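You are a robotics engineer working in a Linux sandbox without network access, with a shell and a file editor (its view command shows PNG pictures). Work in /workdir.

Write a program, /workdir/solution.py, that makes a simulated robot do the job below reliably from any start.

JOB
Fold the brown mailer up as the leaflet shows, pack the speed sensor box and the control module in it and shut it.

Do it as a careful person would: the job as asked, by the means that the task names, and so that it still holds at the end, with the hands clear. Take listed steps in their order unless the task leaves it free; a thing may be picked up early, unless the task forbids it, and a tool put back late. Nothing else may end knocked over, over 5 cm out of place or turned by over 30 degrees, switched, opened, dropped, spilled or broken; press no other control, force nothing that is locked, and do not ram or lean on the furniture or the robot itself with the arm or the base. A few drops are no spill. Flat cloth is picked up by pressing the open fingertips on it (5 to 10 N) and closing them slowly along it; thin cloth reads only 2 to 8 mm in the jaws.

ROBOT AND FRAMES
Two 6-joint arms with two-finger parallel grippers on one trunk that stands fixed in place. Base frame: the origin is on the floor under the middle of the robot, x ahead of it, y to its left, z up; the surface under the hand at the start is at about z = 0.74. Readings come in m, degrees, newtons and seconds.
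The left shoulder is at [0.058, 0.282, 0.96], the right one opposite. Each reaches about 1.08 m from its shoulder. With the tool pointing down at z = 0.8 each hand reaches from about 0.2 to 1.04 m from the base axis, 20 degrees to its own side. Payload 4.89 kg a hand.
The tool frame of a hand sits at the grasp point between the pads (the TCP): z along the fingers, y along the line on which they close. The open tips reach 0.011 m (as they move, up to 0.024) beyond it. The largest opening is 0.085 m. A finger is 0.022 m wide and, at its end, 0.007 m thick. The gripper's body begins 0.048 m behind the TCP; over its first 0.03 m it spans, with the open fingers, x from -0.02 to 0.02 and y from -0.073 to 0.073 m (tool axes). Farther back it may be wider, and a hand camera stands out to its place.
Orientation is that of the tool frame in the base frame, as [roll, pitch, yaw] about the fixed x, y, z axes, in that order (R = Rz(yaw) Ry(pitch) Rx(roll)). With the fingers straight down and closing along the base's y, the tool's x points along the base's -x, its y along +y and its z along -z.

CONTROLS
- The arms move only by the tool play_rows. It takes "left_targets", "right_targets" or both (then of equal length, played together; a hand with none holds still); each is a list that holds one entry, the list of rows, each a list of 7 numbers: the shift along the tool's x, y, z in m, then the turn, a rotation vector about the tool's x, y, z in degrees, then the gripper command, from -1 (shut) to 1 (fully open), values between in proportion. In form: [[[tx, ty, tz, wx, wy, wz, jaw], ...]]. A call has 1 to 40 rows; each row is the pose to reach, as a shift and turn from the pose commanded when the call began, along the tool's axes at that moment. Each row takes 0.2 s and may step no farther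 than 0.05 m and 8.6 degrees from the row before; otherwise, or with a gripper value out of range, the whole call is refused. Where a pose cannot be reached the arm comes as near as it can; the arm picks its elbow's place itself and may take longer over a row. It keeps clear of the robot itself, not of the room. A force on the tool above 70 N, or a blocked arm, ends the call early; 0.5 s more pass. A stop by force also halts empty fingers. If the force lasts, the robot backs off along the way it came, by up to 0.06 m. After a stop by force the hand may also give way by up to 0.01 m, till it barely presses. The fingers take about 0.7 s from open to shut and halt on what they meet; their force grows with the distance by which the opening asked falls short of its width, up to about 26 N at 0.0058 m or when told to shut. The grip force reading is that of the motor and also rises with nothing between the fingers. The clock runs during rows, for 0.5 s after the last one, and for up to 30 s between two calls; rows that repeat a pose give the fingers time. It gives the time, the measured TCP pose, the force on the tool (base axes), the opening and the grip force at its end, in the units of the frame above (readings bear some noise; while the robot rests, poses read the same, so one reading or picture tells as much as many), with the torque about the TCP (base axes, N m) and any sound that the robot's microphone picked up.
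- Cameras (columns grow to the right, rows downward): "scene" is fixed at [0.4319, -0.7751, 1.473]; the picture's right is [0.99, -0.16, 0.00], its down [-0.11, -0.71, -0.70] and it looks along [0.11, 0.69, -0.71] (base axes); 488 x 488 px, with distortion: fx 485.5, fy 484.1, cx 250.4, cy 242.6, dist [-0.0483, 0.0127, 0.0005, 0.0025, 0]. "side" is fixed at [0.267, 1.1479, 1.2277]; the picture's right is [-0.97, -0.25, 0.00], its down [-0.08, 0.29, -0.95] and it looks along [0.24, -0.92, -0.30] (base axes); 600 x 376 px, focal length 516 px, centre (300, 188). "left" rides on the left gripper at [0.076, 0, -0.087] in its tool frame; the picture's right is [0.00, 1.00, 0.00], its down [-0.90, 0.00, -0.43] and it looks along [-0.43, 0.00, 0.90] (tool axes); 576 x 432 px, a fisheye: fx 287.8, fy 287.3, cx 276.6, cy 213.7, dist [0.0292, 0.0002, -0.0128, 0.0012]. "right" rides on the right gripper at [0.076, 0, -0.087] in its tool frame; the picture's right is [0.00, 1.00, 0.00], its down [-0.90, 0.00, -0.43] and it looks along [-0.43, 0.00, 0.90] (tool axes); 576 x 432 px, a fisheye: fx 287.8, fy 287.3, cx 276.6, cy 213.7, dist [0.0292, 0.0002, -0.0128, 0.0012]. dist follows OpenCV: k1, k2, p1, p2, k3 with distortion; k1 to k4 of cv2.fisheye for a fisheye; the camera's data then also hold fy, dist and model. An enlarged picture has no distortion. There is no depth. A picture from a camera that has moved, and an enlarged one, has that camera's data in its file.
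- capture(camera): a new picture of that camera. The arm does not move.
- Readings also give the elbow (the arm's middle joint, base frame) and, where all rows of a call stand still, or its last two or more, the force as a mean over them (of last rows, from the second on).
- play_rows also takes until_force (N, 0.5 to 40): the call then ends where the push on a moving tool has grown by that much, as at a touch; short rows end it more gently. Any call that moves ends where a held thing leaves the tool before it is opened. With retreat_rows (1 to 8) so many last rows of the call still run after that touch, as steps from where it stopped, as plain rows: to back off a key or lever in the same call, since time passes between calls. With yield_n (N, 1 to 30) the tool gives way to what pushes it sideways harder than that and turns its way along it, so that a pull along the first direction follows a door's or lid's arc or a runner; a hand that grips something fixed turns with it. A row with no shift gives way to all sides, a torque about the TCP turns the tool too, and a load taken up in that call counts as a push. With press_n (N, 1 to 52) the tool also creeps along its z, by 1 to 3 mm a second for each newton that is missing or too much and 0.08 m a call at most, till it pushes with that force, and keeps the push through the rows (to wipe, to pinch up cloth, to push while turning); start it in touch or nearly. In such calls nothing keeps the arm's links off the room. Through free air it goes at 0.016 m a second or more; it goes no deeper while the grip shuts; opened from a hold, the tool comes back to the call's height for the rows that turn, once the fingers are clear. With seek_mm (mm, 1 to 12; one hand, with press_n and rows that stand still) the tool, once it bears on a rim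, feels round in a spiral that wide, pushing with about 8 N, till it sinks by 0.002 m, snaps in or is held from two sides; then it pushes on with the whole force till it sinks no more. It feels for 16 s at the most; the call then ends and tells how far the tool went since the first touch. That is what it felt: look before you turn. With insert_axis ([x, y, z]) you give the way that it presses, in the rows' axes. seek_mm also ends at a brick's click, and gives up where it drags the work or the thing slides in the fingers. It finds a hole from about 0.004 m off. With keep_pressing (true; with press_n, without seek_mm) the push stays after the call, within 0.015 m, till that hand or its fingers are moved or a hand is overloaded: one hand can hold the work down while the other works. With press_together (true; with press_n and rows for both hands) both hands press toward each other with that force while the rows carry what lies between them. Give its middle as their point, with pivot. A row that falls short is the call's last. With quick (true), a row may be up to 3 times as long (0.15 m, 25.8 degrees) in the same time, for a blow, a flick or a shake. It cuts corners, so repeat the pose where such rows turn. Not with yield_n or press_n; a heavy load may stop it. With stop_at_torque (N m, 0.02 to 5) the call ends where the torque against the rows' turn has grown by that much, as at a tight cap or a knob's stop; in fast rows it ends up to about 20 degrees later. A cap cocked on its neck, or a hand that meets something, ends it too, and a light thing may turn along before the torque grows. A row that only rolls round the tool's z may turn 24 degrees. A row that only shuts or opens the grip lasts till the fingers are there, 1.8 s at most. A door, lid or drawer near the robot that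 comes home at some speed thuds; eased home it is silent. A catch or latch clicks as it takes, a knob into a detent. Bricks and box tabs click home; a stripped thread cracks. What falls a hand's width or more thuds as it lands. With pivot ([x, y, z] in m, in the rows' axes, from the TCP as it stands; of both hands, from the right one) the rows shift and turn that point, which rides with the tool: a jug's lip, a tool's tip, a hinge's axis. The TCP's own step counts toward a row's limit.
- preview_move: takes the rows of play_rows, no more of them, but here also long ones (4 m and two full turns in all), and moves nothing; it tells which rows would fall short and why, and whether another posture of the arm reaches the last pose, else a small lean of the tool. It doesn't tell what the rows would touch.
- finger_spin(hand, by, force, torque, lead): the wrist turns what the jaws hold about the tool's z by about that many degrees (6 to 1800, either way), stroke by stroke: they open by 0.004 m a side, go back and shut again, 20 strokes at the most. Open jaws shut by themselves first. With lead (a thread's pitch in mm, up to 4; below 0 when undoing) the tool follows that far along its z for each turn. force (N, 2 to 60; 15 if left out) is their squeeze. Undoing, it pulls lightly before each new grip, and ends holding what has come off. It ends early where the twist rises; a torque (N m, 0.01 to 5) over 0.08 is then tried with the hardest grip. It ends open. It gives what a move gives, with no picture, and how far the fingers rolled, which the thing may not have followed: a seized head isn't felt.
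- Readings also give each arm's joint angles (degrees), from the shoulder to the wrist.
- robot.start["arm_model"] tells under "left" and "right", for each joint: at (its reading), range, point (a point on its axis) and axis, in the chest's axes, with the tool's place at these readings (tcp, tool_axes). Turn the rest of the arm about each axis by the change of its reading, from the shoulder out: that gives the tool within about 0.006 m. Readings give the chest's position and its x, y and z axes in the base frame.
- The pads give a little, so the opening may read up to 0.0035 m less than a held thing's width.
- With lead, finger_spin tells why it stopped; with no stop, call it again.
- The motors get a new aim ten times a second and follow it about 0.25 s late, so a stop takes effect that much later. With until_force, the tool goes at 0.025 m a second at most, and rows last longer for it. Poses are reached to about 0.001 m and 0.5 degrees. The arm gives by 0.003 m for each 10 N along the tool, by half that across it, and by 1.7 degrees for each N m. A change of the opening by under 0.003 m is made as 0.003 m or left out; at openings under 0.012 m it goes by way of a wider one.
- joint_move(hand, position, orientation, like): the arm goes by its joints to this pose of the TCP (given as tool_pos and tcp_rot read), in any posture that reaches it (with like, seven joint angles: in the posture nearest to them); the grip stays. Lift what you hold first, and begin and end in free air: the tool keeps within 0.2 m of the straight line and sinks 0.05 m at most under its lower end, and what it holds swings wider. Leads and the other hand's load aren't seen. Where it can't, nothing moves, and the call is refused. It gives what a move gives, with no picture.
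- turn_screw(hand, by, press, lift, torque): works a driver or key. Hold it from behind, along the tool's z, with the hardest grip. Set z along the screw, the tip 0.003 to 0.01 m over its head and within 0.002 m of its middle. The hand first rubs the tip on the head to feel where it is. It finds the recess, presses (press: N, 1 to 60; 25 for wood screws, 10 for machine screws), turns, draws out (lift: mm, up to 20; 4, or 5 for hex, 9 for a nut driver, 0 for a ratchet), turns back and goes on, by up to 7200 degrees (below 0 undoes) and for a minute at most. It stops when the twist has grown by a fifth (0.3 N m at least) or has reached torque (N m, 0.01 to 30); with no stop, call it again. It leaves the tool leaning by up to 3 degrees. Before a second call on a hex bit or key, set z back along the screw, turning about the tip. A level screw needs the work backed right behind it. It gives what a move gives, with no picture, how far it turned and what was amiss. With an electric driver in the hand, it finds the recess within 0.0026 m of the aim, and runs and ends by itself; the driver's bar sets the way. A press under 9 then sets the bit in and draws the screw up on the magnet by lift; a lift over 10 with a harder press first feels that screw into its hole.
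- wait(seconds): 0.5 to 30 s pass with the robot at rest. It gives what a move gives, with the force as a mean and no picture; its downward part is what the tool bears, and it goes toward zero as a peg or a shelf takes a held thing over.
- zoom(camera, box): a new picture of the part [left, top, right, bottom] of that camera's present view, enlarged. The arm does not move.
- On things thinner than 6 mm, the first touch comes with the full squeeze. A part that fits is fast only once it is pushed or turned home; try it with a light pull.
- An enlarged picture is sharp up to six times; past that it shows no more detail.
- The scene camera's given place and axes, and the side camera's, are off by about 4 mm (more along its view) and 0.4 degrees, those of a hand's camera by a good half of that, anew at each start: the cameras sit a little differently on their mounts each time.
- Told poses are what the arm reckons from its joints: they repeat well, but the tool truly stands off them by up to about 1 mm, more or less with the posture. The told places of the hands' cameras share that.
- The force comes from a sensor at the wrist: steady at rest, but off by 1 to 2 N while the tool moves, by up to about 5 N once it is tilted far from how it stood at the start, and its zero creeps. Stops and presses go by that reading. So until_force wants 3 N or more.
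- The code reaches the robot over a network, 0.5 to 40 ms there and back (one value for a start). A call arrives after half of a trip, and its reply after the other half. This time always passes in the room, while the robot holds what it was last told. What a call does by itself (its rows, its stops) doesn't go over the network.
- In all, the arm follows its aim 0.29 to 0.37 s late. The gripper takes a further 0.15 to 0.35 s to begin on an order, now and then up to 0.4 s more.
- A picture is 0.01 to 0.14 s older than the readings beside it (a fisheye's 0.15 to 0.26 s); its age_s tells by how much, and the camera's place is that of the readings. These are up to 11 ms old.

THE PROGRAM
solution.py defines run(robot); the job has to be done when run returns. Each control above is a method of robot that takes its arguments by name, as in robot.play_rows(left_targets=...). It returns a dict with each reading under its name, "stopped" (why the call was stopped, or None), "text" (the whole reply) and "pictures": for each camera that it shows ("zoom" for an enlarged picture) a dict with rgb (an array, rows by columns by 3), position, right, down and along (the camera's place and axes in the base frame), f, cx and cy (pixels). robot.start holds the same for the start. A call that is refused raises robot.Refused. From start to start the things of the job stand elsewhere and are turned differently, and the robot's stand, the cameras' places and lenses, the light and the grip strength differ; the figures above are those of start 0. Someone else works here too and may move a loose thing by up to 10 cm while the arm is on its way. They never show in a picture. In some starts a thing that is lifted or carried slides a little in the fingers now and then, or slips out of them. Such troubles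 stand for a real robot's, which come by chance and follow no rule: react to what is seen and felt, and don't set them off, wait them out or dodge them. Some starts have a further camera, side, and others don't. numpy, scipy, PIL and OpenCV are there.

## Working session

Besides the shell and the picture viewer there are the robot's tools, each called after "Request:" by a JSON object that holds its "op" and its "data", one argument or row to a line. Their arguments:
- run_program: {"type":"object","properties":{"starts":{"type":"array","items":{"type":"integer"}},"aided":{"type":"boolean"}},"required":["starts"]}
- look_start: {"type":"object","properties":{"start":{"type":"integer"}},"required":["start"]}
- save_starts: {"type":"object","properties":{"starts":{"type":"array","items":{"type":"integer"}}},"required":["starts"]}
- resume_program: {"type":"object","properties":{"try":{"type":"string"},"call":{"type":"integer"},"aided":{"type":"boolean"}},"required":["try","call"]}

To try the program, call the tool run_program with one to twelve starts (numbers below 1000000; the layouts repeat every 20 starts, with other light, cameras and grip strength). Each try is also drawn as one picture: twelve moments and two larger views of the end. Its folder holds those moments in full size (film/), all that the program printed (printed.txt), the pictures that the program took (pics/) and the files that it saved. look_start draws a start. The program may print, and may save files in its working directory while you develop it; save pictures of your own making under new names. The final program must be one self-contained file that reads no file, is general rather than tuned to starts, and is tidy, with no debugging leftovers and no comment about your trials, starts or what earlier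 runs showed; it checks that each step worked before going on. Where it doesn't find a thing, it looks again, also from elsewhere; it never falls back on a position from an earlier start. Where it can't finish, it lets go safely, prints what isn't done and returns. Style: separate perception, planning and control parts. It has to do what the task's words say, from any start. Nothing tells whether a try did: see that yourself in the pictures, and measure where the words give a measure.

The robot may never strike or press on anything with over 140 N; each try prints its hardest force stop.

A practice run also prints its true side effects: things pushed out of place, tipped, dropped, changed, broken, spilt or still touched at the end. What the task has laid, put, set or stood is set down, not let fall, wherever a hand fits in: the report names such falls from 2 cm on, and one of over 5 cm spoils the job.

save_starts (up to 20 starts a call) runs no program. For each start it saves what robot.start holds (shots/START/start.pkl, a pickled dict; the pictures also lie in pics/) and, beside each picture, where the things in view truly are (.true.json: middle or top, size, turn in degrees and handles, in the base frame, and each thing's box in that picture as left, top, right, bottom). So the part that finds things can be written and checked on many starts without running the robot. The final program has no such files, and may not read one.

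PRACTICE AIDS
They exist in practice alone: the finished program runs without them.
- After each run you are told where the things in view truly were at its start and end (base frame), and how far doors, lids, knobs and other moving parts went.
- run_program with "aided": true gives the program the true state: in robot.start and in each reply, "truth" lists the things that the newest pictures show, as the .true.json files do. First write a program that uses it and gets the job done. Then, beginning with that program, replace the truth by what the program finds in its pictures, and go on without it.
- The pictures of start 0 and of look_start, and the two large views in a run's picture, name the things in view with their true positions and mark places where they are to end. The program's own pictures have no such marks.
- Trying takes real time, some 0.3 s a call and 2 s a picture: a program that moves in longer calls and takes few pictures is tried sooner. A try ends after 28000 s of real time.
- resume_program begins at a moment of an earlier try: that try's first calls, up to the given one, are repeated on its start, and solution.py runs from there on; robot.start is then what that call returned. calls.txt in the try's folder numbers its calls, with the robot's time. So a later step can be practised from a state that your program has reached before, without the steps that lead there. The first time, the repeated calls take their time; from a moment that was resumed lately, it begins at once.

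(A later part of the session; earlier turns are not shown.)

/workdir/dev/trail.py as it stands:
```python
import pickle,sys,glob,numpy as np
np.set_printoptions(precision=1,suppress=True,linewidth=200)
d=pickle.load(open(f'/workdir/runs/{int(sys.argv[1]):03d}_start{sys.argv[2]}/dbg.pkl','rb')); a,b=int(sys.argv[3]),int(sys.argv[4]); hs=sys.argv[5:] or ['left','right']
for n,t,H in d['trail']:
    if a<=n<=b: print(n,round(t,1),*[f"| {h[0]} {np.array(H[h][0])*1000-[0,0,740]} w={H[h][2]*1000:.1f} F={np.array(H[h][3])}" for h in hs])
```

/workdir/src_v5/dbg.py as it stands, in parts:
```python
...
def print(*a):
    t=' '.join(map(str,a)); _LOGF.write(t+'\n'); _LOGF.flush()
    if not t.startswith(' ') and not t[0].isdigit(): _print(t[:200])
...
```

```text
truly, parts that move: brown mailer right lid wing turns from 90 (shut) to 0 (open) degrees: 0 at the start, 0 to 172 on the way, 93.1 at the end; brown mailer right inner wall turns from 90 (shut) to 0 (open) degrees: -0 at the start, -0.1 to 138.6 on the way, 86.5 at the end; brown mailer right back ear turns from 90 (shut) to 0 (open) degrees: 0 at the start, -57.1 to 156.3 on the way, 89.5 at the end; brown mailer right wall top turns from 90 (shut) to 0 (open) degrees: -0 at the start, -0 to 94.2 on the way, 92.8 at the end; brown mailer right outer wall turns from 90 (shut) to 0 (open) degrees: -0 at the start, -0 to 90.5 on the way, 89.5 at the end; brown mailer left front ear turns from 90 (shut) to 0 (open) degrees: -0 at the start, -67.7 to 157.8 on the way, 89.4 at the end; brown mailer front wall turns from 90 (shut) to 0 (open) degrees: 0 at the start, 0 to 158.1 on the way, 89.2 at the end; brown mailer lid turns from 90 (shut) to 0 (open) degrees: -0 at the start, -80.4 to 91.4 on the way, 91.4 at the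 end
The mailer is folded, packed and shut.

start 33: the program ran to its end; ended at 782 s after 383 calls; force stops 0; side effects: none; picture: runs/059_start33/film.png
truly, at the start (base frame, m): brown mailer middle [0.589, 0.038, 0.741], turned -163.0 degrees; speed sensor box middle [0.514, 0.411, 0.749], turned -72.0 degrees; brown mailer inside top [0.591, 0.034, 0.743], turned -163.0 degrees; control module middle [0.567, -0.241, 0.749], turned -47.0 degrees; brown mailer tuck flap middle [0.659, -0.189, 0.741], turned to -0.0 degrees (shut 90.0, open 0.0); brown mailer lid middle [0.637, -0.117, 0.741], turned to -0.0 degrees (shut 90.0, open 0.0); brown mailer right lid wing middle [0.542, -0.146, 0.741], turned to 0.0 degrees (shut 90.0, open 0.0); brown mailer left lid wing middle [0.731, -0.088, 0.741], turned to 0.0 degrees (shut 90.0, open 0.0); brown mailer back wall middle [0.613, -0.04, 0.741], turned to -0.0 degrees (shut 90.0, open 0.0); brown mailer right back ear middle [0.51, -0.07, 0.741], turned to 0.0 degrees (shut 90.0, open 0.0); brown mailer left back ear middle [0.716, -0.007, 0.741], turned to 0.0 degrees (shut 90.0, open 0.0); brown mailer left front ear middle [0.669, 0.146, 0.741], turned to -0.0 degrees (shut 90.0, open 0.0); brown mailer front wall middle [0.566, 0.115, 0.741], turned to 0.0 degrees (shut 90.0, open 0.0)
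truly, at the end (base frame, m): brown mailer middle [0.496, 0.003, 0.741], turned -89.0 degrees; speed sensor box middle [0.491, 0.002, 0.752], turned -88.0 degrees; brown mailer inside top [0.5, 0.003, 0.743], turned -89.0 degrees; control module middle [0.492, 0.005, 0.77], turned -88.0 degrees; brown mailer left wall top middle [0.494, 0.088, 0.801], turned to 92.3 degrees (shut 90.0, open 0.0); brown mailer right wall top middle [0.498, -0.082, 0.802], turned to 81.4 degrees (shut 90.0, open 0.0); brown mailer left back ear middle [0.522, 0.089, 0.77], turned to 89.5 degrees (shut 90.0, open 0.0); brown mailer right back ear middle [0.526, -0.081, 0.77], turned to 89.5 degrees (shut 90.0, open 0.0); brown mailer left outer wall middle [0.494, 0.092, 0.772], turned to 89.5 degrees (shut 90.0, open 0.0); brown mailer left lid wing middle [0.495, 0.079, 0.777], turned to 93.3 degrees (shut 90.0, open 0.0); brown mailer right outer wall middle [0.498, -0.085, 0.772], turned to 89.6 degrees (shut 90.0, open 0.0); brown mailer right lid wing middle [0.499, -0.073, 0.777], turned to 91.8 degrees (shut 90.0, open 0.0); brown mailer left inner wall middle [0.494, 0.084, 0.772], turned to 87.1 degrees (shut 90.0, open 0.0); brown mailer right inner wall middle [0.498, -0.078, 0.773], turned to 97.8 degrees (shut 90.0, open 0.0); brown mailer left front ear middle [0.464, 0.087, 0.77], turned to 89.4 degrees (shut 90.0, open 0.0); brown mailer right front ear middle [0.468, -0.083, 0.77], turned to 89.4 degrees (shut 90.0, open 0.0)
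truly, parts that move: brown mailer tuck flap turns from 90 (shut) to 0 (open) degrees: -0 at the start, -0 to 88.2 on the way, 88.2 at the end; brown mailer lid turns from 90 (shut) to 0 (open) degrees: -0 at the start, -80.3 to 91.4 on the way, 91.4 at the end; brown mailer right lid wing turns from 90 (shut) to 0 (open) degrees: 0 at the start, 0 to 172 on the way, 91.8 at the end; brown mailer left lid wing turns from 90 (shut) to 0 (open) degrees: 0 at the start, 0 to 172 on the way, 93.3 at the end; brown mailer back wall turns from 90 (shut) to 0 (open) degrees: -0 at the start, -0 to 155.4 on the way, 91.2 at the end; brown mailer right back ear turns from 90 (shut) to 0 (open) degrees: 0 at the start, -51.3 to 157.1 on the way, 89.5 at the end; brown mailer left back ear turns from 90 (shut) to 0 (open) degrees: 0 at the start, -51.3 to 156.7 on the way, 89.5 at the end; brown mailer left front ear turns from 90 (shut) to 0 (open) degrees: -0 at the start, -66.5 to 159.4 on the way, 89.4 at the end
The mailer is folded, packed and shut.

start 34: the program ran to its end; ended at 881 s after 417 calls; force stops 0; side effects: none; picture: runs/059_start34/film.png
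truly, at the start (base frame, m): brown mailer middle [0.483, -0.047, 0.741], turned 1.0 degrees; speed sensor box middle [0.44, 0.324, 0.749], turned 142.0 degrees; brown mailer inside top [0.483, -0.043, 0.743], turned 1.0 degrees; control module middle [0.497, -0.255, 0.749], turned 48.0 degrees; brown mailer right front ear middle [0.592, -0.126, 0.741], turned to -0.0 degrees (shut 90.0, open 0.0); brown mailer right lid wing middle [0.579, 0.116, 0.741], turned to 0.0 degrees (shut 90.0, open 0.0); brown mailer front wall middle [0.484, -0.129, 0.741], turned to 0.0 degrees (shut 90.0, open 0.0); brown mailer right wall top middle [0.635, -0.045, 0.741], turned to -0.0 degrees (shut 90.0, open 0.0); brown mailer right outer wall middle [0.602, -0.045, 0.741], turned to -0.0 degrees (shut 90.0, open 0.0); brown mailer right inner wall middle [0.667, -0.044, 0.741], turned to -0.0 degrees (shut 90.0, open 0.0); brown mailer tuck flap middle [0.479, 0.19, 0.741], turned to -0.0 degrees (shut 90.0, open 0.0); brown mailer right back ear middle [0.589, 0.034, 0.741], turned to 0.0 degrees (shut 90.0, open 0.0); brown mailer lid middle [0.48, 0.114, 0.741], turned to -0.0 degrees (shut 90.0, open 0.0); leaflet middle [0.919, -0.092, 0.873], turned -92.0 degrees; brown mailer left front ear middle [0.377, -0.129, 0.741], turned to -0.0 degrees (shut 90.0, open 0.0); brown mailer back wall middle [0.482, 0.034, 0.741], turned to -0.0 degrees (shut 90.0, open 0.0)
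truly, at the end (base frame, m): brown mailer middle [0.442, 0.007, 0.741], turned -93.0 degrees; speed sensor box middle [0.437, 0.006, 0.752], turned 87.0 degrees; brown mailer inside top [0.446, 0.007, 0.743], turned -93.0 degrees; control module middle [0.436, 0.007, 0.77], turned 88.0 degrees; brown mailer left wall top middle [0.447, 0.092, 0.801], turned to 93.5 degrees (shut 90.0, open 0.0); brown mailer right wall top middle [0.437, -0.078, 0.801], turned to 93.2 degrees (shut 90.0, open 0.0); brown mailer left back ear middle [0.475, 0.09, 0.77], turned to 89.5 degrees (shut 90.0, open 0.0); brown mailer left outer wall middle [0.447, 0.096, 0.772], turned to 89.6 degrees (shut 90.0, open 0.0); brown mailer left lid wing middle [0.448, 0.083, 0.777], turned to 92.9 degrees (shut 90.0, open 0.0); brown mailer left inner wall middle [0.447, 0.088, 0.772], turned to 85.8 degrees (shut 90.0, open 0.0); brown mailer right back ear middle [0.465, -0.079, 0.77], turned to 89.5 degrees (shut 90.0, open 0.0); brown mailer right outer wall middle [0.436, -0.081, 0.772], turned to 89.6 degrees (shut 90.0, open 0.0); brown mailer right lid wing middle [0.438, -0.069, 0.777], turned to 92.1 degrees (shut 90.0, open 0.0); brown mailer right inner wall middle [0.437, -0.074, 0.772], turned to 86.1 degrees (shut 90.0, open 0.0); brown mailer left front ear middle [0.418, 0.094, 0.77], turned to 89.4 degrees (shut 90.0, open 0.0); brown mailer right front ear middle [0.407, -0.076, 0.77], turned to 89.4 degrees (shut 90.0, open 0.0)
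truly, parts that move: brown mailer right front ear turns from 90 (shut) to 0 (open) degrees: -0 at the start, -63.4 to 161.9 on the way, 89.4 at the end; brown mailer right lid wing turns from 90 (shut) to 0 (open) degrees: 0 at the start, 0 to 172 on the way, 92.1 at the end; brown mailer front wall turns from 90 (shut) to 0 (open) degrees: 0 at the start, 0 to 156.7 on the way, 89.2 at the end; brown mailer right wall top turns from 90 (shut) to 0 (open) degrees: -0 at the start, -0 to 94.8 on the way, 93.2 at the end; brown mailer right outer wall turns from 90 (shut) to 0 (open) degrees: -0 at the start, -0 to 90.5 on the way, 89.6 at the end; brown mailer right inner wall turns from 90 (shut) to 0 (open) degrees: -0 at the start, -0.1 to 138.2 on the way, 86.1 at the end; brown mailer tuck flap turns from 90 (shut) to 0 (open) degrees: -0 at the start, -0 to 88.2 on the way, 88.2 at the end; brown mailer right back ear turns from 90 (shut) to 0 (open) degrees: 0 at the start, -54.3 to 154.7 on the way, 89.5 at the end
The speed sensor box slipped from the fingers.
Trouble while trying to pack the speed sensor box: the speed sensor box is not in the mailer.
The mailer is folded, packed and shut.

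start 35: the program ran to its end; ended at 766 s after 378 calls; force stops 0; side effects: none; picture: runs/059_start35/film.png
truly, at the start (base frame, m): brown mailer middle [0.585, 0.058, 0.741], turned -135.0 degrees; speed sensor box middle [0.565, 0.294, 0.749], turned -162.0 degrees; brown mailer inside top [0.588, 0.055, 0.743], turned -135.0 degrees; control module middle [0.488, -0.354, 0.749], turned 166.0 degrees; brown mailer right lid wing middle [0.628, -0.127, 0.741], turned to 0.0 degrees (shut 90.0, open 0.0); brown mailer tuck flap middle [0.752, -0.111, 0.741], turned to -0.0 degrees (shut 90.0, open 0.0); brown mailer right back ear middle [0.565, -0.075, 0.741], turned to 0.0 degrees (shut 90.0, open 0.0); brown mailer lid middle [0.698, -0.057, 0.741], turned to -0.0 degrees (shut 90.0, open 0.0); brown mailer left inner wall middle [0.716, 0.187, 0.741], turned to -0.0 degrees (shut 90.0, open 0.0); brown mailer left wall top middle [0.693, 0.165, 0.741], turned to -0.0 degrees (shut 90.0, open 0.0); brown mailer back wall middle [0.642, 0.0, 0.741], turned to -0.0 degrees (shut 90.0, open 0.0); brown mailer left front ear middle [0.605, 0.19, 0.741], turned to -0.0 degrees (shut 90.0, open 0.0); brown mailer left outer wall middle [0.669, 0.141, 0.741], turned to -0.0 degrees (shut 90.0, open 0.0); brown mailer right outer wall middle [0.501, -0.026, 0.741], turned to -0.0 degrees (shut 90.0, open 0.0); brown mailer right wall top middle [0.477, -0.049, 0.741], turned to -0.0 degrees (shut 90.0, open 0.0); brown mailer right inner wall middle [0.454, -0.072, 0.741], turned to -0.0 degrees (shut 90.0, open 0.0)
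truly, at the end (base frame, m): brown mailer middle [0.458, 0.004, 0.741], turned -89.0 degrees; speed sensor box middle [0.454, 0.004, 0.752], turned 92.0 degrees; brown mailer inside top [0.462, 0.004, 0.743], turned -89.0 degrees; control module middle [0.452, 0.006, 0.77], turned -89.0 degrees; brown mailer left wall top middle [0.456, 0.089, 0.802], turned to 88.1 degrees (shut 90.0, open 0.0); brown mailer right wall top middle [0.46, -0.081, 0.802], turned to 80.7 degrees (shut 90.0, open 0.0); brown mailer left back ear middle [0.484, 0.09, 0.77], turned to 89.5 degrees (shut 90.0, open 0.0); brown mailer right back ear middle [0.489, -0.081, 0.77], turned to 89.5 degrees (shut 90.0, open 0.0); brown mailer left lid wing middle [0.458, 0.081, 0.777], turned to 90.2 degrees (shut 90.0, open 0.0); brown mailer left outer wall middle [0.456, 0.092, 0.772], turned to 89.5 degrees (shut 90.0, open 0.0); brown mailer left inner wall middle [0.456, 0.085, 0.773], turned to 91.2 degrees (shut 90.0, open 0.0); brown mailer right outer wall middle [0.46, -0.085, 0.772], turned to 89.6 degrees (shut 90.0, open 0.0); brown mailer right lid wing middle [0.461, -0.073, 0.777], turned to 91.1 degrees (shut 90.0, open 0.0); brown mailer right inner wall middle [0.46, -0.078, 0.773], turned to 98.6 degrees (shut 90.0, open 0.0); brown mailer left front ear middle [0.427, 0.088, 0.77], turned to 89.4 degrees (shut 90.0, open 0.0); brown mailer right front ear middle [0.431, -0.082, 0.77], turned to 89.4 degrees (shut 90.0, open 0.0)
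truly, parts that move: brown mailer right lid wing turns from 90 (shut) to 0 (open) degrees: 0 at the start, 0 to 172 on the way, 91.1 at the end; brown mailer tuck flap turns from 90 (shut) to 0 (open) degrees: -0 at the start, -0 to 88.6 on the way, 88.2 at the end; brown mailer right back ear turns from 90 (shut) to 0 (open) degrees: 0 at the start, -52.5 to 156.1 on the way, 89.5 at the end; brown mailer lid turns from 90 (shut) to 0 (open) degrees: -0 at the start, -80 to 91.4 on the way, 91.4 at the end; brown mailer left inner wall turns from 90 (shut) to 0 (open) degrees: -0 at the start, -0.1 to 135.3 on the way, 91.2 at the end; brown mailer left wall top turns from 90 (shut) to 0 (open) degrees: -0 at the start, -0 to 89.6 on the way, 88.1 at the end; brown mailer back wall turns from 90 (shut) to 0 (open) degrees: -0 at the start, -0 to 155.8 on the way, 91.2 at the end; brown mailer left front ear turns from 90 (shut) to 0 (open) degrees: -0 at the start, -61.3 to 159 on the way, 89.4 at the end
The mailer is folded, packed and shut.

start 36: the program ran to its end; ended at 870 s after 412 calls; force stops 0; side effects: none; picture: runs/059_start36/film.png
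truly, at the start (base frame, m): brown mailer middle [0.574, -0.046, 0.741], turned 50.0 degrees; speed sensor box middle [0.57, 0.241, 0.749], turned 31.0 degrees; brown mailer inside top [0.571, -0.043, 0.743], turned 50.0 degrees; control module middle [0.63, -0.322, 0.749], turned 115.0 degrees; brown mailer right lid wing middle [0.514, 0.134, 0.741], turned to 0.0 degrees (shut 90.0, open 0.0); brown mailer right back ear middle [0.582, 0.088, 0.741], turned to 0.0 degrees (shut 90.0, open 0.0); brown mailer lid middle [0.451, 0.058, 0.741], turned to -0.0 degrees (shut 90.0, open 0.0); brown mailer tuck flap middle [0.392, 0.107, 0.741], turned to -0.0 degrees (shut 90.0, open 0.0); brown mailer back wall middle [0.512, 0.007, 0.741], turned to -0.0 degrees (shut 90.0, open 0.0); brown mailer right wall top middle [0.672, 0.071, 0.741], turned to -0.0 degrees (shut 90.0, open 0.0); brown mailer right outer wall middle [0.65, 0.045, 0.741], turned to -0.0 degrees (shut 90.0, open 0.0); brown mailer right inner wall middle [0.693, 0.096, 0.741], turned to -0.0 degrees (shut 90.0, open 0.0); brown mailer left front ear middle [0.567, -0.179, 0.741], turned to -0.0 degrees (shut 90.0, open 0.0); brown mailer left lid wing middle [0.387, -0.018, 0.741], turned to 0.0 degrees (shut 90.0, open 0.0); brown mailer left inner wall middle [0.456, -0.187, 0.741], turned to -0.0 degrees (shut 90.0, open 0.0); brown mailer left wall top middle [0.477, -0.162, 0.741], turned to -0.0 degrees (shut 90.0, open 0.0)
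truly, at the end (base frame, m): brown mailer middle [0.449, 0.002, 0.741], turned -92.0 degrees; speed sensor box middle [0.444, 0.0, 0.752], turned -92.0 degrees; brown mailer inside top [0.453, 0.002, 0.743], turned -92.0 degrees; control module middle [0.442, 0.002, 0.77], turned 89.0 degrees; brown mailer left wall top middle [0.452, 0.087, 0.801], turned to 93.5 degrees (shut 90.0, open 0.0); brown mailer right wall top middle [0.446, -0.083, 0.801], turned to 92.7 degrees (shut 90.0, open 0.0); brown mailer left back ear middle [0.48, 0.086, 0.77], turned to 89.5 degrees (shut 90.0, open 0.0); brown mailer right back ear middle [0.475, -0.084, 0.77], turned to 89.5 degrees (shut 90.0, open 0.0); brown mailer left outer wall middle [0.452, 0.091, 0.772], turned to 89.6 degrees (shut 90.0, open 0.0); brown mailer left lid wing middle [0.453, 0.078, 0.777], turned to 92.7 degrees (shut 90.0, open 0.0); brown mailer left inner wall middle [0.451, 0.084, 0.772], turned to 85.8 degrees (shut 90.0, open 0.0); brown mailer right outer wall middle [0.446, -0.086, 0.772], turned to 89.5 degrees (shut 90.0, open 0.0); brown mailer right lid wing middle [0.448, -0.074, 0.777], turned to 91.1 degrees (shut 90.0, open 0.0); brown mailer right inner wall middle [0.446, -0.079, 0.772], turned to 86.6 degrees (shut 90.0, open 0.0); brown mailer left front ear middle [0.422, 0.088, 0.77], turned to 89.4 degrees (shut 90.0, open 0.0); brown mailer right front ear middle [0.417, -0.082, 0.77], turned to 89.4 degrees (shut 90.0, open 0.0)
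truly, parts that move: brown mailer right lid wing turns from 90 (shut) to 0 (open) degrees: 0 at the start, 0 to 172 on the way, 91.1 at the end; brown mailer right back ear turns from 90 (shut) to 0 (open) degrees: 0 at the start, -53.4 to 156.7 on the way, 89.5 at the end; brown mailer lid turns from 90 (shut) to 0 (open) degrees: -0 at the start, -79.7 to 91.4 on the way, 91.4 at the end; brown mailer tuck flap turns from 90 (shut) to 0 (open) degrees: -0 at the start, -0 to 88.9 on the way, 88.1 at the end; brown mailer back wall turns from 90 (shut) to 0 (open) degrees: -0 at the start, -0 to 155.9 on the way, 91.2 at the end; brown mailer right wall top turns from 90 (shut) to 0 (open) degrees: -0 at the start, -0 to 94.2 on the way, 92.7 at the end; brown mailer right outer wall turns from 90 (shut) to 0 (open) degrees: -0 at the start, -0 to 90.4 on the way, 89.5 at the end; brown mailer right inner wall turns from 90 (shut) to 0 (open) degrees: -0 at the start, -0.1 to 137.9 on the way, 86.6 at the end
The mailer is folded, packed and shut.

start 37: the program ran to its end; ended at 854 s after 426 calls; force stops 0; side effects: none; picture: runs/059_start37/film.png
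truly, at the start (base frame, m): brown mailer middle [0.665, 0.009, 0.741], turned 59.0 degrees; speed sensor box middle [0.668, 0.227, 0.749], turned -56.0 degrees; brown mailer inside top [0.662, 0.011, 0.743], turned 59.0 degrees; control module middle [0.639, -0.448, 0.749], turned 168.0 degrees; brown mailer right lid wing middle [0.579, 0.178, 0.741], turned to 0.0 degrees (shut 90.0, open 0.0); brown mailer lid middle [0.527, 0.093, 0.741], turned to -0.0 degrees (shut 90.0, open 0.0); brown mailer right back ear middle [0.653, 0.143, 0.741], turned to 0.0 degrees (shut 90.0, open 0.0); brown mailer back wall middle [0.595, 0.052, 0.741], turned to -0.0 degrees (shut 90.0, open 0.0); brown mailer tuck flap middle [0.462, 0.133, 0.741], turned to -0.0 degrees (shut 90.0, open 0.0); brown mailer right outer wall middle [0.727, 0.11, 0.741], turned to -0.0 degrees (shut 90.0, open 0.0); brown mailer right wall top middle [0.744, 0.139, 0.741], turned to -0.0 degrees (shut 90.0, open 0.0); brown mailer left lid wing middle [0.476, 0.009, 0.741], turned to 0.0 degrees (shut 90.0, open 0.0); brown mailer right inner wall middle [0.761, 0.167, 0.741], turned to -0.0 degrees (shut 90.0, open 0.0); brown mailer left back ear middle [0.541, -0.041, 0.741], turned to 0.0 degrees (shut 90.0, open 0.0); brown mailer right front ear middle [0.789, 0.059, 0.741], turned to -0.0 degrees (shut 90.0, open 0.0); brown mailer front wall middle [0.735, -0.033, 0.741], turned to 0.0 degrees (shut 90.0, open 0.0)
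truly, at the end (base frame, m): brown mailer middle [0.541, 0.002, 0.741], turned -88.0 degrees; speed sensor box middle [0.537, 0.0, 0.752], turned -88.0 degrees; brown mailer inside top [0.545, 0.002, 0.743], turned -88.0 degrees; control module middle [0.536, 0.003, 0.77], turned -88.0 degrees; brown mailer right wall top middle [0.544, -0.083, 0.802], turned to 82.4 degrees (shut 90.0, open 0.0); brown mailer left wall top middle [0.539, 0.087, 0.802], turned to 86.5 degrees (shut 90.0, open 0.0); brown mailer left back ear middle [0.567, 0.088, 0.77], turned to 89.5 degrees (shut 90.0, open 0.0); brown mailer right back ear middle [0.572, -0.082, 0.77], turned to 89.5 degrees (shut 90.0, open 0.0); brown mailer right outer wall middle [0.544, -0.087, 0.772], turned to 89.6 degrees (shut 90.0, open 0.0); brown mailer right lid wing middle [0.545, -0.075, 0.777], turned to 90.3 degrees (shut 90.0, open 0.0); brown mailer left outer wall middle [0.539, 0.09, 0.772], turned to 89.5 degrees (shut 90.0, open 0.0); brown mailer left lid wing middle [0.54, 0.078, 0.777], turned to 92.8 degrees (shut 90.0, open 0.0); brown mailer right inner wall middle [0.544, -0.079, 0.773], turned to 96.9 degrees (shut 90.0, open 0.0); brown mailer left inner wall middle [0.539, 0.083, 0.773], turned to 92.8 degrees (shut 90.0, open 0.0); brown mailer right front ear middle [0.515, -0.084, 0.77], turned to 89.4 degrees (shut 90.0, open 0.0); brown mailer left front ear middle [0.509, 0.086, 0.77], turned to 89.4 degrees (shut 90.0, open 0.0)
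truly, parts that move: brown mailer right lid wing turns from 90 (shut) to 0 (open) degrees: 0 at the start, 0 to 172 on the way, 90.3 at the end; brown mailer lid turns from 90 (shut) to 0 (open) degrees: -0 at the start, -78.9 to 91.4 on the way, 91.4 at the end; brown mailer right back ear turns from 90 (shut) to 0 (open) degrees: 0 at the start, -51.8 to 154.2 on the way, 89.5 at the end; brown mailer back wall turns from 90 (shut) to 0 (open) degrees: -0 at the start, -0 to 155.5 on the way, 91.2 at the end; brown mailer tuck flap turns from 90 (shut) to 0 (open) degrees: -0 at the start, -0 to 88.2 on the way, 88.2 at the end; brown mailer right outer wall turns from 90 (shut) to 0 (open) degrees: -0 at the start, -0 to 90.5 on the way, 89.6 at the end; brown mailer right wall top turns from 90 (shut) to 0 (open) degrees: -0 at the start, -0 to 83.8 on the way, 82.4 at the end; brown mailer left lid wing turns from 90 (shut) to 0 (open) degrees: 0 at the start, -0.1 to 172 on the way, 92.8 at the end
The control module slipped from the fingers.
Trouble while trying to pack the control module: the control module is not in the mailer.
The mailer is folded, packed and shut.

start 38: the program ran to its end; ended at 843 s after 407 calls; force stops 0; side effects: none; picture: runs/059_start38/film.png
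truly, at the start (base frame, m): brown mailer middle [0.6, 0.026, 0.741], turned 56.0 degrees; speed sensor box middle [0.706, 0.351, 0.749], turned -49.0 degrees; brown mailer inside top [0.597, 0.028, 0.743], turned 56.0 degrees; control module middle [0.483, -0.299, 0.749], turned 88.0 degrees; brown mailer right lid wing middle [0.521, 0.198, 0.741], turned to 0.0 degrees (shut 90.0, open 0.0); brown mailer right back ear middle [0.594, 0.16, 0.741], turned to 0.0 degrees (shut 90.0, open 0.0); brown mailer left front ear middle [0.607, -0.108, 0.741], turned to -0.0 degrees (shut 90.0, open 0.0); brown mailer tuck flap middle [0.403, 0.159, 0.741], turned to -0.0 degrees (shut 90.0, open 0.0); brown mailer lid middle [0.466, 0.116, 0.741], turned to -0.0 degrees (shut 90.0, open 0.0); brown mailer right inner wall middle [0.703, 0.179, 0.741], turned to -0.0 degrees (shut 90.0, open 0.0); brown mailer right wall top middle [0.685, 0.152, 0.741], turned to -0.0 degrees (shut 90.0, open 0.0); brown mailer left inner wall middle [0.497, -0.127, 0.741], turned to -0.0 degrees (shut 90.0, open 0.0); brown mailer right outer wall middle [0.666, 0.125, 0.741], turned to -0.0 degrees (shut 90.0, open 0.0); brown mailer left wall top middle [0.515, -0.1, 0.741], turned to -0.0 degrees (shut 90.0, open 0.0); brown mailer back wall middle [0.532, 0.072, 0.741], turned to -0.0 degrees (shut 90.0, open 0.0); brown mailer left outer wall middle [0.534, -0.072, 0.741], turned to -0.0 degrees (shut 90.0, open 0.0)
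truly, at the end (base frame, m): brown mailer middle [0.49, 0.009, 0.741], turned -94.0 degrees; speed sensor box middle [0.484, 0.009, 0.752], turned -93.0 degrees; brown mailer inside top [0.494, 0.009, 0.743], turned -94.0 degrees; control module middle [0.483, 0.009, 0.77], turned 88.0 degrees; brown mailer left wall top middle [0.496, 0.094, 0.801], turned to 93.0 degrees (shut 90.0, open 0.0); brown mailer right wall top middle [0.485, -0.076, 0.801], turned to 92.6 degrees (shut 90.0, open 0.0); brown mailer left back ear middle [0.524, 0.092, 0.77], turned to 89.5 degrees (shut 90.0, open 0.0); brown mailer left outer wall middle [0.496, 0.097, 0.772], turned to 89.6 degrees (shut 90.0, open 0.0); brown mailer left lid wing middle [0.497, 0.085, 0.777], turned to 92.5 degrees (shut 90.0, open 0.0); brown mailer left inner wall middle [0.496, 0.09, 0.772], turned to 86.3 degrees (shut 90.0, open 0.0); brown mailer right back ear middle [0.513, -0.078, 0.77], turned to 89.5 degrees (shut 90.0, open 0.0); brown mailer right outer wall middle [0.484, -0.079, 0.772], turned to 89.5 degrees (shut 90.0, open 0.0); brown mailer right lid wing middle [0.486, -0.067, 0.777], turned to 92.8 degrees (shut 90.0, open 0.0); brown mailer left front ear middle [0.467, 0.096, 0.77], turned to 89.4 degrees (shut 90.0, open 0.0); brown mailer right inner wall middle [0.485, -0.072, 0.772], turned to 86.7 degrees (shut 90.0, open 0.0); brown mailer right front ear middle [0.455, -0.074, 0.77], turned to 89.4 degrees (shut 90.0, open 0.0)
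truly, parts that move: brown mailer right lid wing turns from 90 (shut) to 0 (open) degrees: 0 at the start, 0 to 172 on the way, 92.8 at the end; brown mailer right back ear turns from 90 (shut) to 0 (open) degrees: 0 at the start, -51.9 to 155.2 on the way, 89.5 at the end; brown mailer left front ear turns from 90 (shut) to 0 (open) degrees: -0 at the start, -62.4 to 160.2 on the way, 89.4 at the end; brown mailer tuck flap turns from 90 (shut) to 0 (open) degrees: -0 at the start, -0 to 88.2 on the way, 88.2 at the end; brown mailer lid turns from 90 (shut) to 0 (open) degrees: -0 at the start, -79.1 to 91.4 on the way, 91.4 at the end; brown mailer right inner wall turns from 90 (shut) to 0 (open) degrees: -0 at the start, -0.1 to 138.2 on the way, 86.7 at the end; brown mailer right wall top turns from 90 (shut) to 0 (open) degrees: -0 at the start, -0 to 94.6 on the way, 92.6 at the end; brown mailer left inner wall turns from 90 (shut) to 0 (open) degrees: -0 at the start, -0.1 to 137 on the way, 86.3 at the end
Trouble while trying to roll the right side wall and lock its tab: a move ended early (the right hand fell short).
The mailer is folded, packed and shut.

start 39: the program ran to its end; ended at 874 s after 429 calls; force stops 1, the hardest at 70 N; side effects: none; picture: runs/059_start39/film.png
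truly, at the start (base frame, m): brown mailer middle [0.712, 0.092, 0.741], turned 36.0 degrees; speed sensor box middle [0.584, 0.477, 0.749], turned -84.0 degrees; brown mailer inside top [0.71, 0.095, 0.743], turned 36.0 degrees; control module middle [0.69, -0.211, 0.749], turned -147.0 degrees; brown mailer tuck flap middle [0.571, 0.283, 0.741], turned to -0.0 degrees (shut 90.0, open 0.0); brown mailer left inner wall middle [0.563, -0.017, 0.741], turned to -0.0 degrees (shut 90.0, open 0.0); brown mailer left wall top middle [0.59, 0.002, 0.741], turned to -0.0 degrees (shut 90.0, open 0.0); brown mailer left outer wall middle [0.616, 0.022, 0.741], turned to -0.0 degrees (shut 90.0, open 0.0); brown mailer left front ear middle [0.673, -0.036, 0.741], turned to -0.0 degrees (shut 90.0, open 0.0); brown mailer right lid wing middle [0.696, 0.281, 0.741], turned to 0.0 degrees (shut 90.0, open 0.0); brown mailer lid middle [0.616, 0.222, 0.741], turned to -0.0 degrees (shut 90.0, open 0.0); brown mailer left back ear middle [0.578, 0.093, 0.741], turned to 0.0 degrees (shut 90.0, open 0.0); brown mailer left lid wing middle [0.537, 0.163, 0.741], turned to 0.0 degrees (shut 90.0, open 0.0); brown mailer front wall middle [0.76, 0.026, 0.741], turned to 0.0 degrees (shut 90.0, open 0.0); brown mailer right back ear middle [0.751, 0.22, 0.741], turned to 0.0 degrees (shut 90.0, open 0.0); brown mailer back wall middle [0.664, 0.158, 0.741], turned to -0.0 degrees (shut 90.0, open 0.0)
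truly, at the end (base frame, m): brown mailer middle [0.538, 0.011, 0.741], turned -95.0 degrees; speed sensor box middle [0.533, 0.01, 0.752], turned -95.0 degrees; brown mailer inside top [0.542, 0.01, 0.743], turned -95.0 degrees; control module middle [0.532, 0.011, 0.77], turned -95.0 degrees; brown mailer left wall top middle [0.545, 0.095, 0.802], turned to 85.7 degrees (shut 90.0, open 0.0); brown mailer right wall top middle [0.53, -0.074, 0.801], turned to 91.5 degrees (shut 90.0, open 0.0); brown mailer left back ear middle [0.573, 0.093, 0.77], turned to 89.5 degrees (shut 90.0, open 0.0); brown mailer left outer wall middle [0.546, 0.099, 0.772], turned to 89.5 degrees (shut 90.0, open 0.0); brown mailer left lid wing middle [0.546, 0.086, 0.777], turned to 92.0 degrees (shut 90.0, open 0.0); brown mailer left inner wall middle [0.545, 0.092, 0.773], turned to 93.6 degrees (shut 90.0, open 0.0); brown mailer right back ear middle [0.559, -0.077, 0.77], turned to 89.5 degrees (shut 90.0, open 0.0); brown mailer left front ear middle [0.516, 0.098, 0.77], turned to 89.4 degrees (shut 90.0, open 0.0); brown mailer right outer wall middle [0.53, -0.078, 0.772], turned to 89.5 degrees (shut 90.0, open 0.0); brown mailer right lid wing middle [0.532, -0.065, 0.777], turned to 92.5 degrees (shut 90.0, open 0.0); brown mailer right inner wall middle [0.531, -0.071, 0.772], turned to 87.8 degrees (shut 90.0, open 0.0); brown mailer lid middle [0.538, 0.011, 0.799], turned to 91.4 degrees (shut 90.0, open 0.0)
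truly, parts that move: brown mailer tuck flap turns from 90 (shut) to 0 (open) degrees: -0 at the start, -0 to 88.2 on the way, 88.2 at the end; brown mailer left inner wall turns from 90 (shut) to 0 (open) degrees: -0 at the start, -0.1 to 137 on the way, 93.6 at the end; brown mailer left wall top turns from 90 (shut) to 0 (open) degrees: -0 at the start, -0 to 87.2 on the way, 85.7 at the end; brown mailer left outer wall turns from 90 (shut) to 0 (open) degrees: -0 at the start, -0.1 to 90.5 on the way, 89.5 at the end; brown mailer left front ear turns from 90 (shut) to 0 (open) degrees: -0 at the start, -64.1 to 158.1 on the way, 89.4 at the end; brown mailer right lid wing turns from 90 (shut) to 0 (open) degrees: 0 at the start, 0 to 172 on the way, 92.5 at the end; brown mailer lid turns from 90 (shut) to 0 (open) degrees: -0 at the start, -79.4 to 91.4 on the way, 91.4 at the end; brown mailer left back ear turns from 90 (shut) to 0 (open) degrees: 0 at the start, -52.6 to 156.1 on the way, 89.5 at the end
Trouble while trying to fold the front wall up: a move ended early (stopped in row 11 (left hand): the force on the tool passed its limit at 70 N (the readings are from after the stop); the commanded 
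Trouble while trying to fold the front wall up: a move ended early (the left hand fell short).
The mailer is folded, packed and shut.
```

```bash
cd /workdir; grep -n -B4 -A4 "Trouble" runs/059_start38/log.txt | cut -c1-230;  grep -n -B5 -A5 "Trouble" runs/059_start39/log.txt | cut -c1-330; grep -B1 slipped runs/059_start3[47]/log.txt | cut -c1-120
```

```text
38-  [280] pinch at [-3.2  0.1] 0.1  err [-0.2 -0.6] 0.2 back=89/89
39-   [285] NOTE stopped in row 5 (right hand): the held thing left the tool; the commanded pose is now the measured one
40-   [287] NOTE stopped in row 5 (right hand): the held thing left the tool; the commanded pose is now the measured one
41-   [291] NOTE heard: click
42:Trouble while trying to roll the right side wall and lock its tab: a move ended early (the right hand fell short).
43-  [305] look at [-1.1  2.7] 0.1 mis 0.005 err [0.6 0.3] -0.2 front=93 back=90 Router=91/90 Rtop=56/93 Rinner=28/87
44-12 roll the right side wa t=624 F=35
45-  [310] pinch at [-0.9  2. ] 0.7  err [ 0.8 -0.8] 0.5 back=91/89 Rtop=56/93! Rinner=28/87!
46-  [319] look at [-1.6  3.6] 0.1 mis 0.000 err [0.4 0.6] 0.1 lid=-40/-40
13-  [132] look at [0.8 1.2] 0.7 mis 0.002 err [-0.6 -0.9] 0.1 Linner=25/26
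14-5 raise the left inner w t=238 F=31
15-  [149] look at [-0.6  2.2] 2.7 mis 0.002 err [-0.6 -0.8] 0.1 back=48 lid=6/5 tuck=33/33
16-6 raise the lid off the  t=278 F=34
17-   [160] NOTE stopped in row 11 (left hand): the force on the tool passed its limit at 70 N (the readings are from after the stop); the commanded pose is now the measured one
18:Trouble while trying to fold the front wall up: a move ended early (stopped in row 11 (left hand): the force on the tool passed its limit at 70 N (the readings are from after the stop); the commanded pose is now the measured one).
19:Trouble while trying to fold the front wall up: a move ended early (the left hand fell short).
20-  [169] look at [-3.6 35.5] 10.2 mis 0.008 err [-0.7  0.6] 0.4 front=86 Lfe=-9 Rfe=-10/-10
21-  [176] pinch at [-1.3  0.9] 0.4  err [-0.9 -0.5] 0.1 back=44/45
22-  [181] look at [-1.2  0.9] 0.4 mis 0.002 err [-0.6 -0.4] 0.1 front=87 back=44
23-  [201] look at [-0.3  3.2] 2.7 mis 0.002 err [-0.3 -0.7] 0.1 front=92 Lfe=-31 Rfe=-30
24-7 fold the front wall up t=388 F=39
runs/059_start34/log.txt-   [318] NOTE stopped in row 7 (left hand): the held thing left the tool; the commanded pose is
runs/059_start34/log.txt:The speed sensor box slipped from the fingers.
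--
runs/059_start37/log.txt-   [338] NOTE stopped in row 8 (right hand): the held thing left the tool; the commanded pose i
runs/059_start37/log.txt:The control module slipped from the fingers.
```

```bash
cd /workdir && python dev/trail.py 59 38 286 302 right; echo; python dev/trail.py 59 39 150 168; echo;  python dev/trail.py 59 39 182 198; grep -n "6 raise\|7 fold" runs/059_start37/log.txt -B1 | cut -c1-150
```

```text
286 598.5 | r [505.  -81.   41.9] w=15.2 F=[-3.1  4.7 -3. ]
287 600.2 | r [505.2 -81.2  35.2] w=13.6 F=[-2.   3.2 -1. ]
288 601.9 | r [506.3 -80.8  33.3] w=14.0 F=[-1.5  2.6 18.1]
289 603.7 | r [506.2 -81.7  32.7] w=9.7 F=[ 0.5 -1.7 18.8]
290 605.0 | r [506.2 -81.9  32.1] w=9.7 F=[ 1.9  0.1 18.6]
291 605.8 | r [506.3 -81.8  30.8] w=9.7 F=[ 2.4  0.6 19.4]
292 606.7 | r [506.2 -81.8  30.3] w=9.7 F=[ 2.6 -0.2 24.3]
293 607.5 | r [506.5 -82.1  29.5] w=9.7 F=[ 8.8  1.4 21. ]
294 608.5 | r [505.4 -82.1  30.3] w=9.7 F=[ 3.4 -3.3 32.3]
295 610.0 | r [506.9 -81.5  31. ] w=29.9 F=[ 4.7 -2.3 34.7]
296 611.2 | r [446.9 -81.7  85.2] w=30.4 F=[-2.   2.5 -3.6]
297 612.7 | r [447.3 -81.5  85.5] w=30.4 F=[-1.8  2.5 -3.6]
298 614.1 | r [447.2 -81.5  85.5] w=30.4 F=[-2.   2.3 -3.6]
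299 615.4 | r [447.2 -81.5  85.5] w=30.4 F=[-1.8  2.4 -3.5]
300 617.0 | r [447.1 -81.5  85.5] w=42.3 F=[-1.9  2.4 -3.7]
301 618.5 | r [433.7 -80.7 100.7] w=42.3 F=[-1.8  2.4 -3.7]
302 619.8 | r [395.  -81.2 145.9] w=42.3 F=[-1.5  2.5 -3.8]

150 281.4 | l [575.9  53.3  79. ] w=0.0 F=[1.6 0.7 0. ] | r [ 651.5 -210.4  276. ] w=84.8 F=[0.6 3.5 1.8]
152 282.6 | l [575.8  53.   36.7] w=0.0 F=[ 1.4 -0.1 -0.4] | r [ 651.4 -210.4  276.2] w=84.8 F=[0.6 3.2 1.8]
153 284.6 | l [576.   53.4  26.3] w=0.0 F=[0.6 0.3 7.8] | r [ 651.3 -210.4  276.2] w=84.8 F=[0.9 3.3 1.6]
154 285.8 | l [575.9  53.5  25.8] w=0.0 F=[-1.3  1.4 20.5] | r [ 650.7 -210.5  276.4] w=84.8 F=[0.5 3.2 2.1]
155 287.0 | l [575.9  53.5  25.6] w=0.0 F=[-3.3  2.1 33.7] | r [ 650.5 -210.5  276.6] w=84.8 F=[0.7 3.2 2.3]
156 288.0 | l [575.9  53.5  25.5] w=0.0 F=[-4.   2.4 38.5] | r [ 650.4 -210.5  276.7] w=84.8 F=[0.5 3.3 1.8]
157 295.5 | l [576.1  53.5  25.5] w=0.0 F=[-3.9  2.  38.5] | r [417.3 -50.6  39.7] w=0.0 F=[-0.3 -0.9  0.2]
158 297.9 | l [576.1  53.5  25.5] w=0.0 F=[-3.5  1.9 38.3] | r [426.3 -50.3   9.3] w=0.0 F=[-4.3  0.1  0.1]
159 305.9 | l [576.5  53.2  25.4] w=0.0 F=[-2.1  1.2 38.2] | r [519.6 -45.8  55.8] w=0.0 F=[-3.9 -2.5  4.8]
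160 308.6 | l [577.1  52.4  27.4] w=10.0 F=[-0.5  0.   6.6] | r [526.2 -45.3  50.7] w=0.0 F=[-1.3 -0.2  5.6]
161 310.5 | l [576.9  52.7  28.1] w=22.7 F=[ 2.3 -1.3  2.3] | r [526.3 -45.3  50.8] w=0.0 F=[-2.3 -0.2  5.7]
162 311.9 | l [576.7  52.6  27.7] w=35.6 F=[ 1.6 -1.8  1.7] | r [526.3 -45.3  50.8] w=0.0 F=[-2.1 -0.1  5.9]
163 313.3 | l [572.1  63.6  41.5] w=34.8 F=[ 1.1  0.  -0.3] | r [526.7 -45.3  50.4] w=0.0 F=[-0.7  0.3  4.5]
164 314.6 | l [556.1  94.1  91. ] w=34.8 F=[ 1.4  0.2 -0.6] | r [526.7 -45.3  50.5] w=0.0 F=[-0.8 -0.4  4.4]
165 316.0 | l [556.3  93.9  90.7] w=34.8 F=[ 1.4  0.2 -0.6] | r [517.9 -46.   66.6] w=0.0 F=[-0.9 -0.1  0.9]
166 317.2 | l [556.3  93.8  90.7] w=34.8 F=[ 1.3  0.2 -0.6] | r [492.2 -46.7 121.6] w=0.0 F=[ 0.1 -0.4  0.3]
167 324.2 | l [652.2 208.3 274.8] w=85.3 F=[ 0.4 -1.1 -0.7] | r [ 652.7 -209.2  274.3] w=85.3 F=[0.2 2.6 1.8]

182 346.5 | l [576.4  52.7  77.8] w=0.0 F=[ 1.2 -0.1 -0.2] | r [ 650.3 -210.3  276.4] w=85.3 F=[0.3 3.2 2. ]
184 347.8 | l [576.4  52.5  35.8] w=0.0 F=[ 1.4  0.1 -0.6] | r [ 650.2 -210.3  276.5] w=85.3 F=[0.1 3.3 1.7]
185 349.8 | l [576.3  52.8  25.9] w=0.0 F=[-0.2  0.5 10.1] | r [ 650.  -210.3  276.5] w=85.3 F=[0.4 3.1 1.8]
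186 351.0 | l [576.3  53.   25.5] w=0.0 F=[-2.7  0.6 22.4] | r [ 649.8 -210.3  276.7] w=85.3 F=[0.2 3.2 1.6]
187 352.2 | l [576.4  52.9  25.3] w=0.0 F=[-4.3  1.4 36.5] | r [ 649.7 -210.5  277.1] w=85.3 F=[0.4 3.1 1.6]
188 353.0 | l [576.4  53.   25.3] w=0.0 F=[-4.8  1.  39. ] | r [ 649.6 -210.5  277.2] w=85.3 F=[0.3 3.4 1.8]
189 360.0 | l [576.6  53.   25.3] w=0.0 F=[-4.7  0.7 39. ] | r [449.1 -43.6  92. ] w=0.0 F=[ 0.7 -0.1  0.3]
190 362.4 | l [576.6  52.9  25.3] w=0.0 F=[-4.8  1.3 38.9] | r [459.4 -44.3  62.1] w=0.0 F=[ 0.1  0.1 -0.6]
191 366.9 | l [576.7  52.9  25.3] w=0.0 F=[-4.1  0.7 38.3] | r [515.7 -43.9  55.2] w=0.0 F=[-1.6 -1.3  3.2]
192 369.7 | l [577.6  53.4  25.5] w=0.0 F=[-1.5  0.9 37.8] | r [524.3 -44.   47.4] w=0.0 F=[-9.6 -2.9  7.2]
193 371.7 | l [578.8  53.4  25.5] w=0.0 F=[ 2.6  0.9 36.7] | r [532.5 -43.8  42.1] w=0.0 F=[-10.3  -2.3   8. ]
194 375.0 | l [578.9  53.4  25.5] w=0.0 F=[ 1.8  1.2 37.6] | r [491.9 -44.2  70. ] w=0.0 F=[ 0.6 -1.  -0.4]
195 377.2 | l [578.9  53.4  25.5] w=0.0 F=[ 2.   1.1 37.2] | r [463. -44.  64.] w=0.0 F=[ 0.5 -0.2  0.4]
196 378.6 | l [578.9  53.4  25.5] w=0.0 F=[ 1.8  1.  37.6] | r [452.1 -44.2 123.6] w=0.0 F=[ 1.5 -0.3 -0.3]
197 380.0 | l [577.   53.1  26.3] w=0.0 F=[1.9 1.1 5.3] | r [452.6 -44.3 123.3] w=0.0 F=[ 1.2 -0.1 -0.3]
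198 381.2 | l [575.6  52.7  93.8] w=0.0 F=[ 2.3 -0.1 -0.8] | r [452.9 -44.2 123.3] w=0.0 F=[ 1.2 -0.3 -0.7]
15-  [150] look at [2.7 5.4] 3.9 mis 0.002 err [ 1.7 -0.7] -0.0 back=49 lid=2/2 tuck=33/32
16:6 raise the lid off the  t=283 F=33
17-  [170] look at [3.1 9.7] 6.6 mis 0.002 err [1.8 0.5] -0.5 front=88 Lfe=-30 Rfe=-30/-28
18:7 fold the front wall up t=333 F=43
```

```bash
cd /workdir && python dev/trail.py 59 34 314 320 left; python dev/trail.py 59 37 334 340 right; cat > solution.py <<'EOF'
def run(robot):
    for rows in ([[0,0,0,0,0,0,-1]]*3,[[0,0,0.0016,0,0,0,-1]]*3,[[0,0,0.0016,0,0,0,-1]]*4,[[0,0,0.0016,0,0,0,-1]]):
        r=robot.play_rows(right_targets=[rows])
        print([l for l in r['text'].split('\n') if 'force' in l and 'gripper' not in l and not l.startswith('left')], r['right_wrist_force'], r['right_tool_pos'])
    print(list(r))
EOF
```

```text
314 663.4 | l [549.8 386.2  63.4] w=72.5 F=[-0.1  0.   0.6]
315 665.5 | l [549.7 386.1  28.5] w=72.5 F=[-0.2  0.5  0.6]
316 667.9 | l [549.6 386.1  28.6] w=45.2 F=[-0.9  0.4  2.2]
317 669.0 | l [549.7 386.1  40.5] w=45.2 F=[-0.1 -0.1 -0.8]
318 671.0 | l [468.2 244.1  40.8] w=41.2 F=[0.2 0.8 0.9]
319 672.5 | l [468.1 244.1  80.8] w=40.9 F=[ 0.   0.3 -0.4]
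320 676.5 | l [437.6   2.3 153.7] w=85.3 F=[-0.2  0.4  0.5]
334 676.1 | r [ 637.2 -448.3   26.9] w=50.2 F=[-0.3  1.2  0.2]
335 677.1 | r [ 637.4 -448.2   39.5] w=50.2 F=[ 0.   2.1 -2.4]
336 680.3 | r [ 528.8 -190.6   39.6] w=50.2 F=[ 0.5  1.5 -1.1]
338 682.3 | r [528.1 -94.6  99.2] w=45.5 F=[ 0.6  1.4 -0.6]
339 683.7 | r [528.  -94.7 139.4] w=45.5 F=[ 0.3  1.2 -0.7]
340 686.4 | r [527.7  -0.8 153.6] w=85.1 F=[ 0.2  1.3 -0.4]
```

Request:
{"op": "resume_program", "data": {
  "try": "059_start38",
  "call": 290,
  "aided": false
}}

```text
start 38: the program ran to its end; ended at 610 s after 4 calls; force stops 0; side effects: wj mailer front is still touched; wj mailer right side is still touched; wj mailer right roll is still touched; wj mailer right inner is still touched; picture: runs/060_start38/film.png
truly, at the start (base frame, m): brown mailer middle [0.6, 0.026, 0.741], turned 56.0 degrees; speed sensor box middle [0.706, 0.351, 0.749], turned -49.0 degrees; brown mailer inside top [0.597, 0.028, 0.743], turned 56.0 degrees; control module middle [0.483, -0.299, 0.749], turned 88.0 degrees; brown mailer right lid wing middle [0.521, 0.198, 0.741], turned to 0.0 degrees (shut 90.0, open 0.0); brown mailer right back ear middle [0.594, 0.16, 0.741], turned to 0.0 degrees (shut 90.0, open 0.0); brown mailer left front ear middle [0.607, -0.108, 0.741], turned to -0.0 degrees (shut 90.0, open 0.0); brown mailer tuck flap middle [0.403, 0.159, 0.741], turned to -0.0 degrees (shut 90.0, open 0.0); brown mailer lid middle [0.466, 0.116, 0.741], turned to -0.0 degrees (shut 90.0, open 0.0); brown mailer right inner wall middle [0.703, 0.179, 0.741], turned to -0.0 degrees (shut 90.0, open 0.0); brown mailer right wall top middle [0.685, 0.152, 0.741], turned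 to -0.0 degrees (shut 90.0, open 0.0); brown mailer left inner wall middle [0.497, -0.127, 0.741], turned to -0.0 degrees (shut 90.0, open 0.0); brown mailer right outer wall middle [0.666, 0.125, 0.741], turned to -0.0 degrees (shut 90.0, open 0.0); brown mailer left wall top middle [0.515, -0.1, 0.741], turned to -0.0 degrees (shut 90.0, open 0.0); brown mailer back wall middle [0.532, 0.072, 0.741], turned to -0.0 degrees (shut 90.0, open 0.0); brown mailer left outer wall middle [0.534, -0.072, 0.741], turned to -0.0 degrees (shut 90.0, open 0.0)
truly, at the end (base frame, m): brown mailer middle [0.489, 0.003, 0.742], turned -89.0 degrees; speed sensor box middle [0.706, 0.351, 0.749], turned -49.0 degrees; brown mailer inside top [0.493, 0.003, 0.744], turned -89.0 degrees; control module middle [0.551, -0.385, 0.749], turned 88.0 degrees; brown mailer right back ear middle [0.519, -0.082, 0.77], turned to 89.5 degrees (shut 90.0, open 0.0); brown mailer right inner wall middle [0.49, -0.079, 0.772], turned to 86.0 degrees (shut 90.0, open 0.0); brown mailer right outer wall middle [0.49, -0.085, 0.772], turned to 89.9 degrees (shut 90.0, open 0.0); brown mailer right wall top middle [0.49, -0.082, 0.801], turned to 94.6 degrees (shut 90.0, open 0.0); brown mailer front wall middle [0.437, 0.003, 0.772], turned to 90.2 degrees (shut 90.0, open 0.0); brown mailer right front ear middle [0.461, -0.082, 0.77], turned to 89.5 degrees (shut 90.0, open 0.0); brown mailer left front ear middle [0.459, 0.088, 0.771], turned to 89.4 degrees (shut 90.0, open 0.0); brown mailer left wall top middle [0.488, 0.088, 0.802], turned to 93.1 degrees (shut 90.0, open 0.0); brown mailer left inner wall middle [0.488, 0.084, 0.773], turned to 86.2 degrees (shut 90.0, open 0.0); brown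 mailer left outer wall middle [0.488, 0.092, 0.773], turned to 89.5 degrees (shut 90.0, open 0.0); brown mailer right lid wing middle [0.542, -0.096, 0.852], turned to 0.1 degrees (shut 90.0, open 0.0); brown mailer back wall middle [0.541, 0.004, 0.772], turned to 89.4 degrees (shut 90.0, open 0.0)
truly, parts that move: brown mailer right lid wing turns from 90 (shut) to 0 (open) degrees: 0 at the start, 0 to 0.1 on the way, 0.1 at the end; brown mailer right back ear turns from 90 (shut) to 0 (open) degrees: 0 at the start, -51.9 to 155.2 on the way, 89.5 at the end; brown mailer left front ear turns from 90 (shut) to 0 (open) degrees: -0 at the start, -62.4 to 160.2 on the way, 89.4 at the end; brown mailer tuck flap turns from 90 (shut) to 0 (open) degrees: -0 at the start, -0 to 56.7 on the way, 33.2 at the end; brown mailer lid turns from 90 (shut) to 0 (open) degrees: -0 at the start, -6.3 to 12.1 on the way, 0.8 at the end; brown mailer right inner wall turns from 90 (shut) to 0 (open) degrees: -0 at the start, -0.1 to 138.2 on the way, 86 at the end; brown mailer right wall top turns from 90 (shut) to 0 (open) degrees: -0 at the start, -0 to 94.6 on the way, 94.6 at the end; brown mailer left inner wall turns from 90 (shut) to 0 (open) degrees: -0 at the start, -0.1 to 137 on the way, 86.2 at the end
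['right_wrist_force: [3.8, 0.4, 17.5]', 'right_mean force: [-1.3, -0.99, 27.84]'] [3.8, 0.4, 17.5] [0.506, -0.0821, 0.771]
['right_wrist_force: [0.6, -3.0, 37.0]', 'right_mean force: [-1.0, -2.23, 30.4]'] [0.6, -3.0, 37.0] [0.5065, -0.0816, 0.7705]
['right_wrist_force: [-0.8, -3.3, 44.1]', 'right_mean force: [-1.14, -2.83, 31.86]'] [-0.8, -3.3, 44.1] [0.5074, -0.0816, 0.7697]
['right_wrist_force: [-10.2, -2.8, 37.2]'] [-10.2, -2.8, 37.2] [0.5081, -0.0819, 0.7696]
['stopped', 'text', 't', 'left_tool_pos', 'left_tcp_rot', 'left_wrist_force', 'left_ft_torque', 'left_gripper_width', 'left_gripper_force', 'left_joint angles', 'left_elbow', 'right_tool_pos', 'right_tcp_rot', 'right_wrist_force', 'right_ft_torque', 'right_gripper_width', 'right_gripper_force', 'right_joint angles', 'right_elbow', "right joints allow a turn about the tool's z of", 'chest position', 'chest axes', 'pictures']
```

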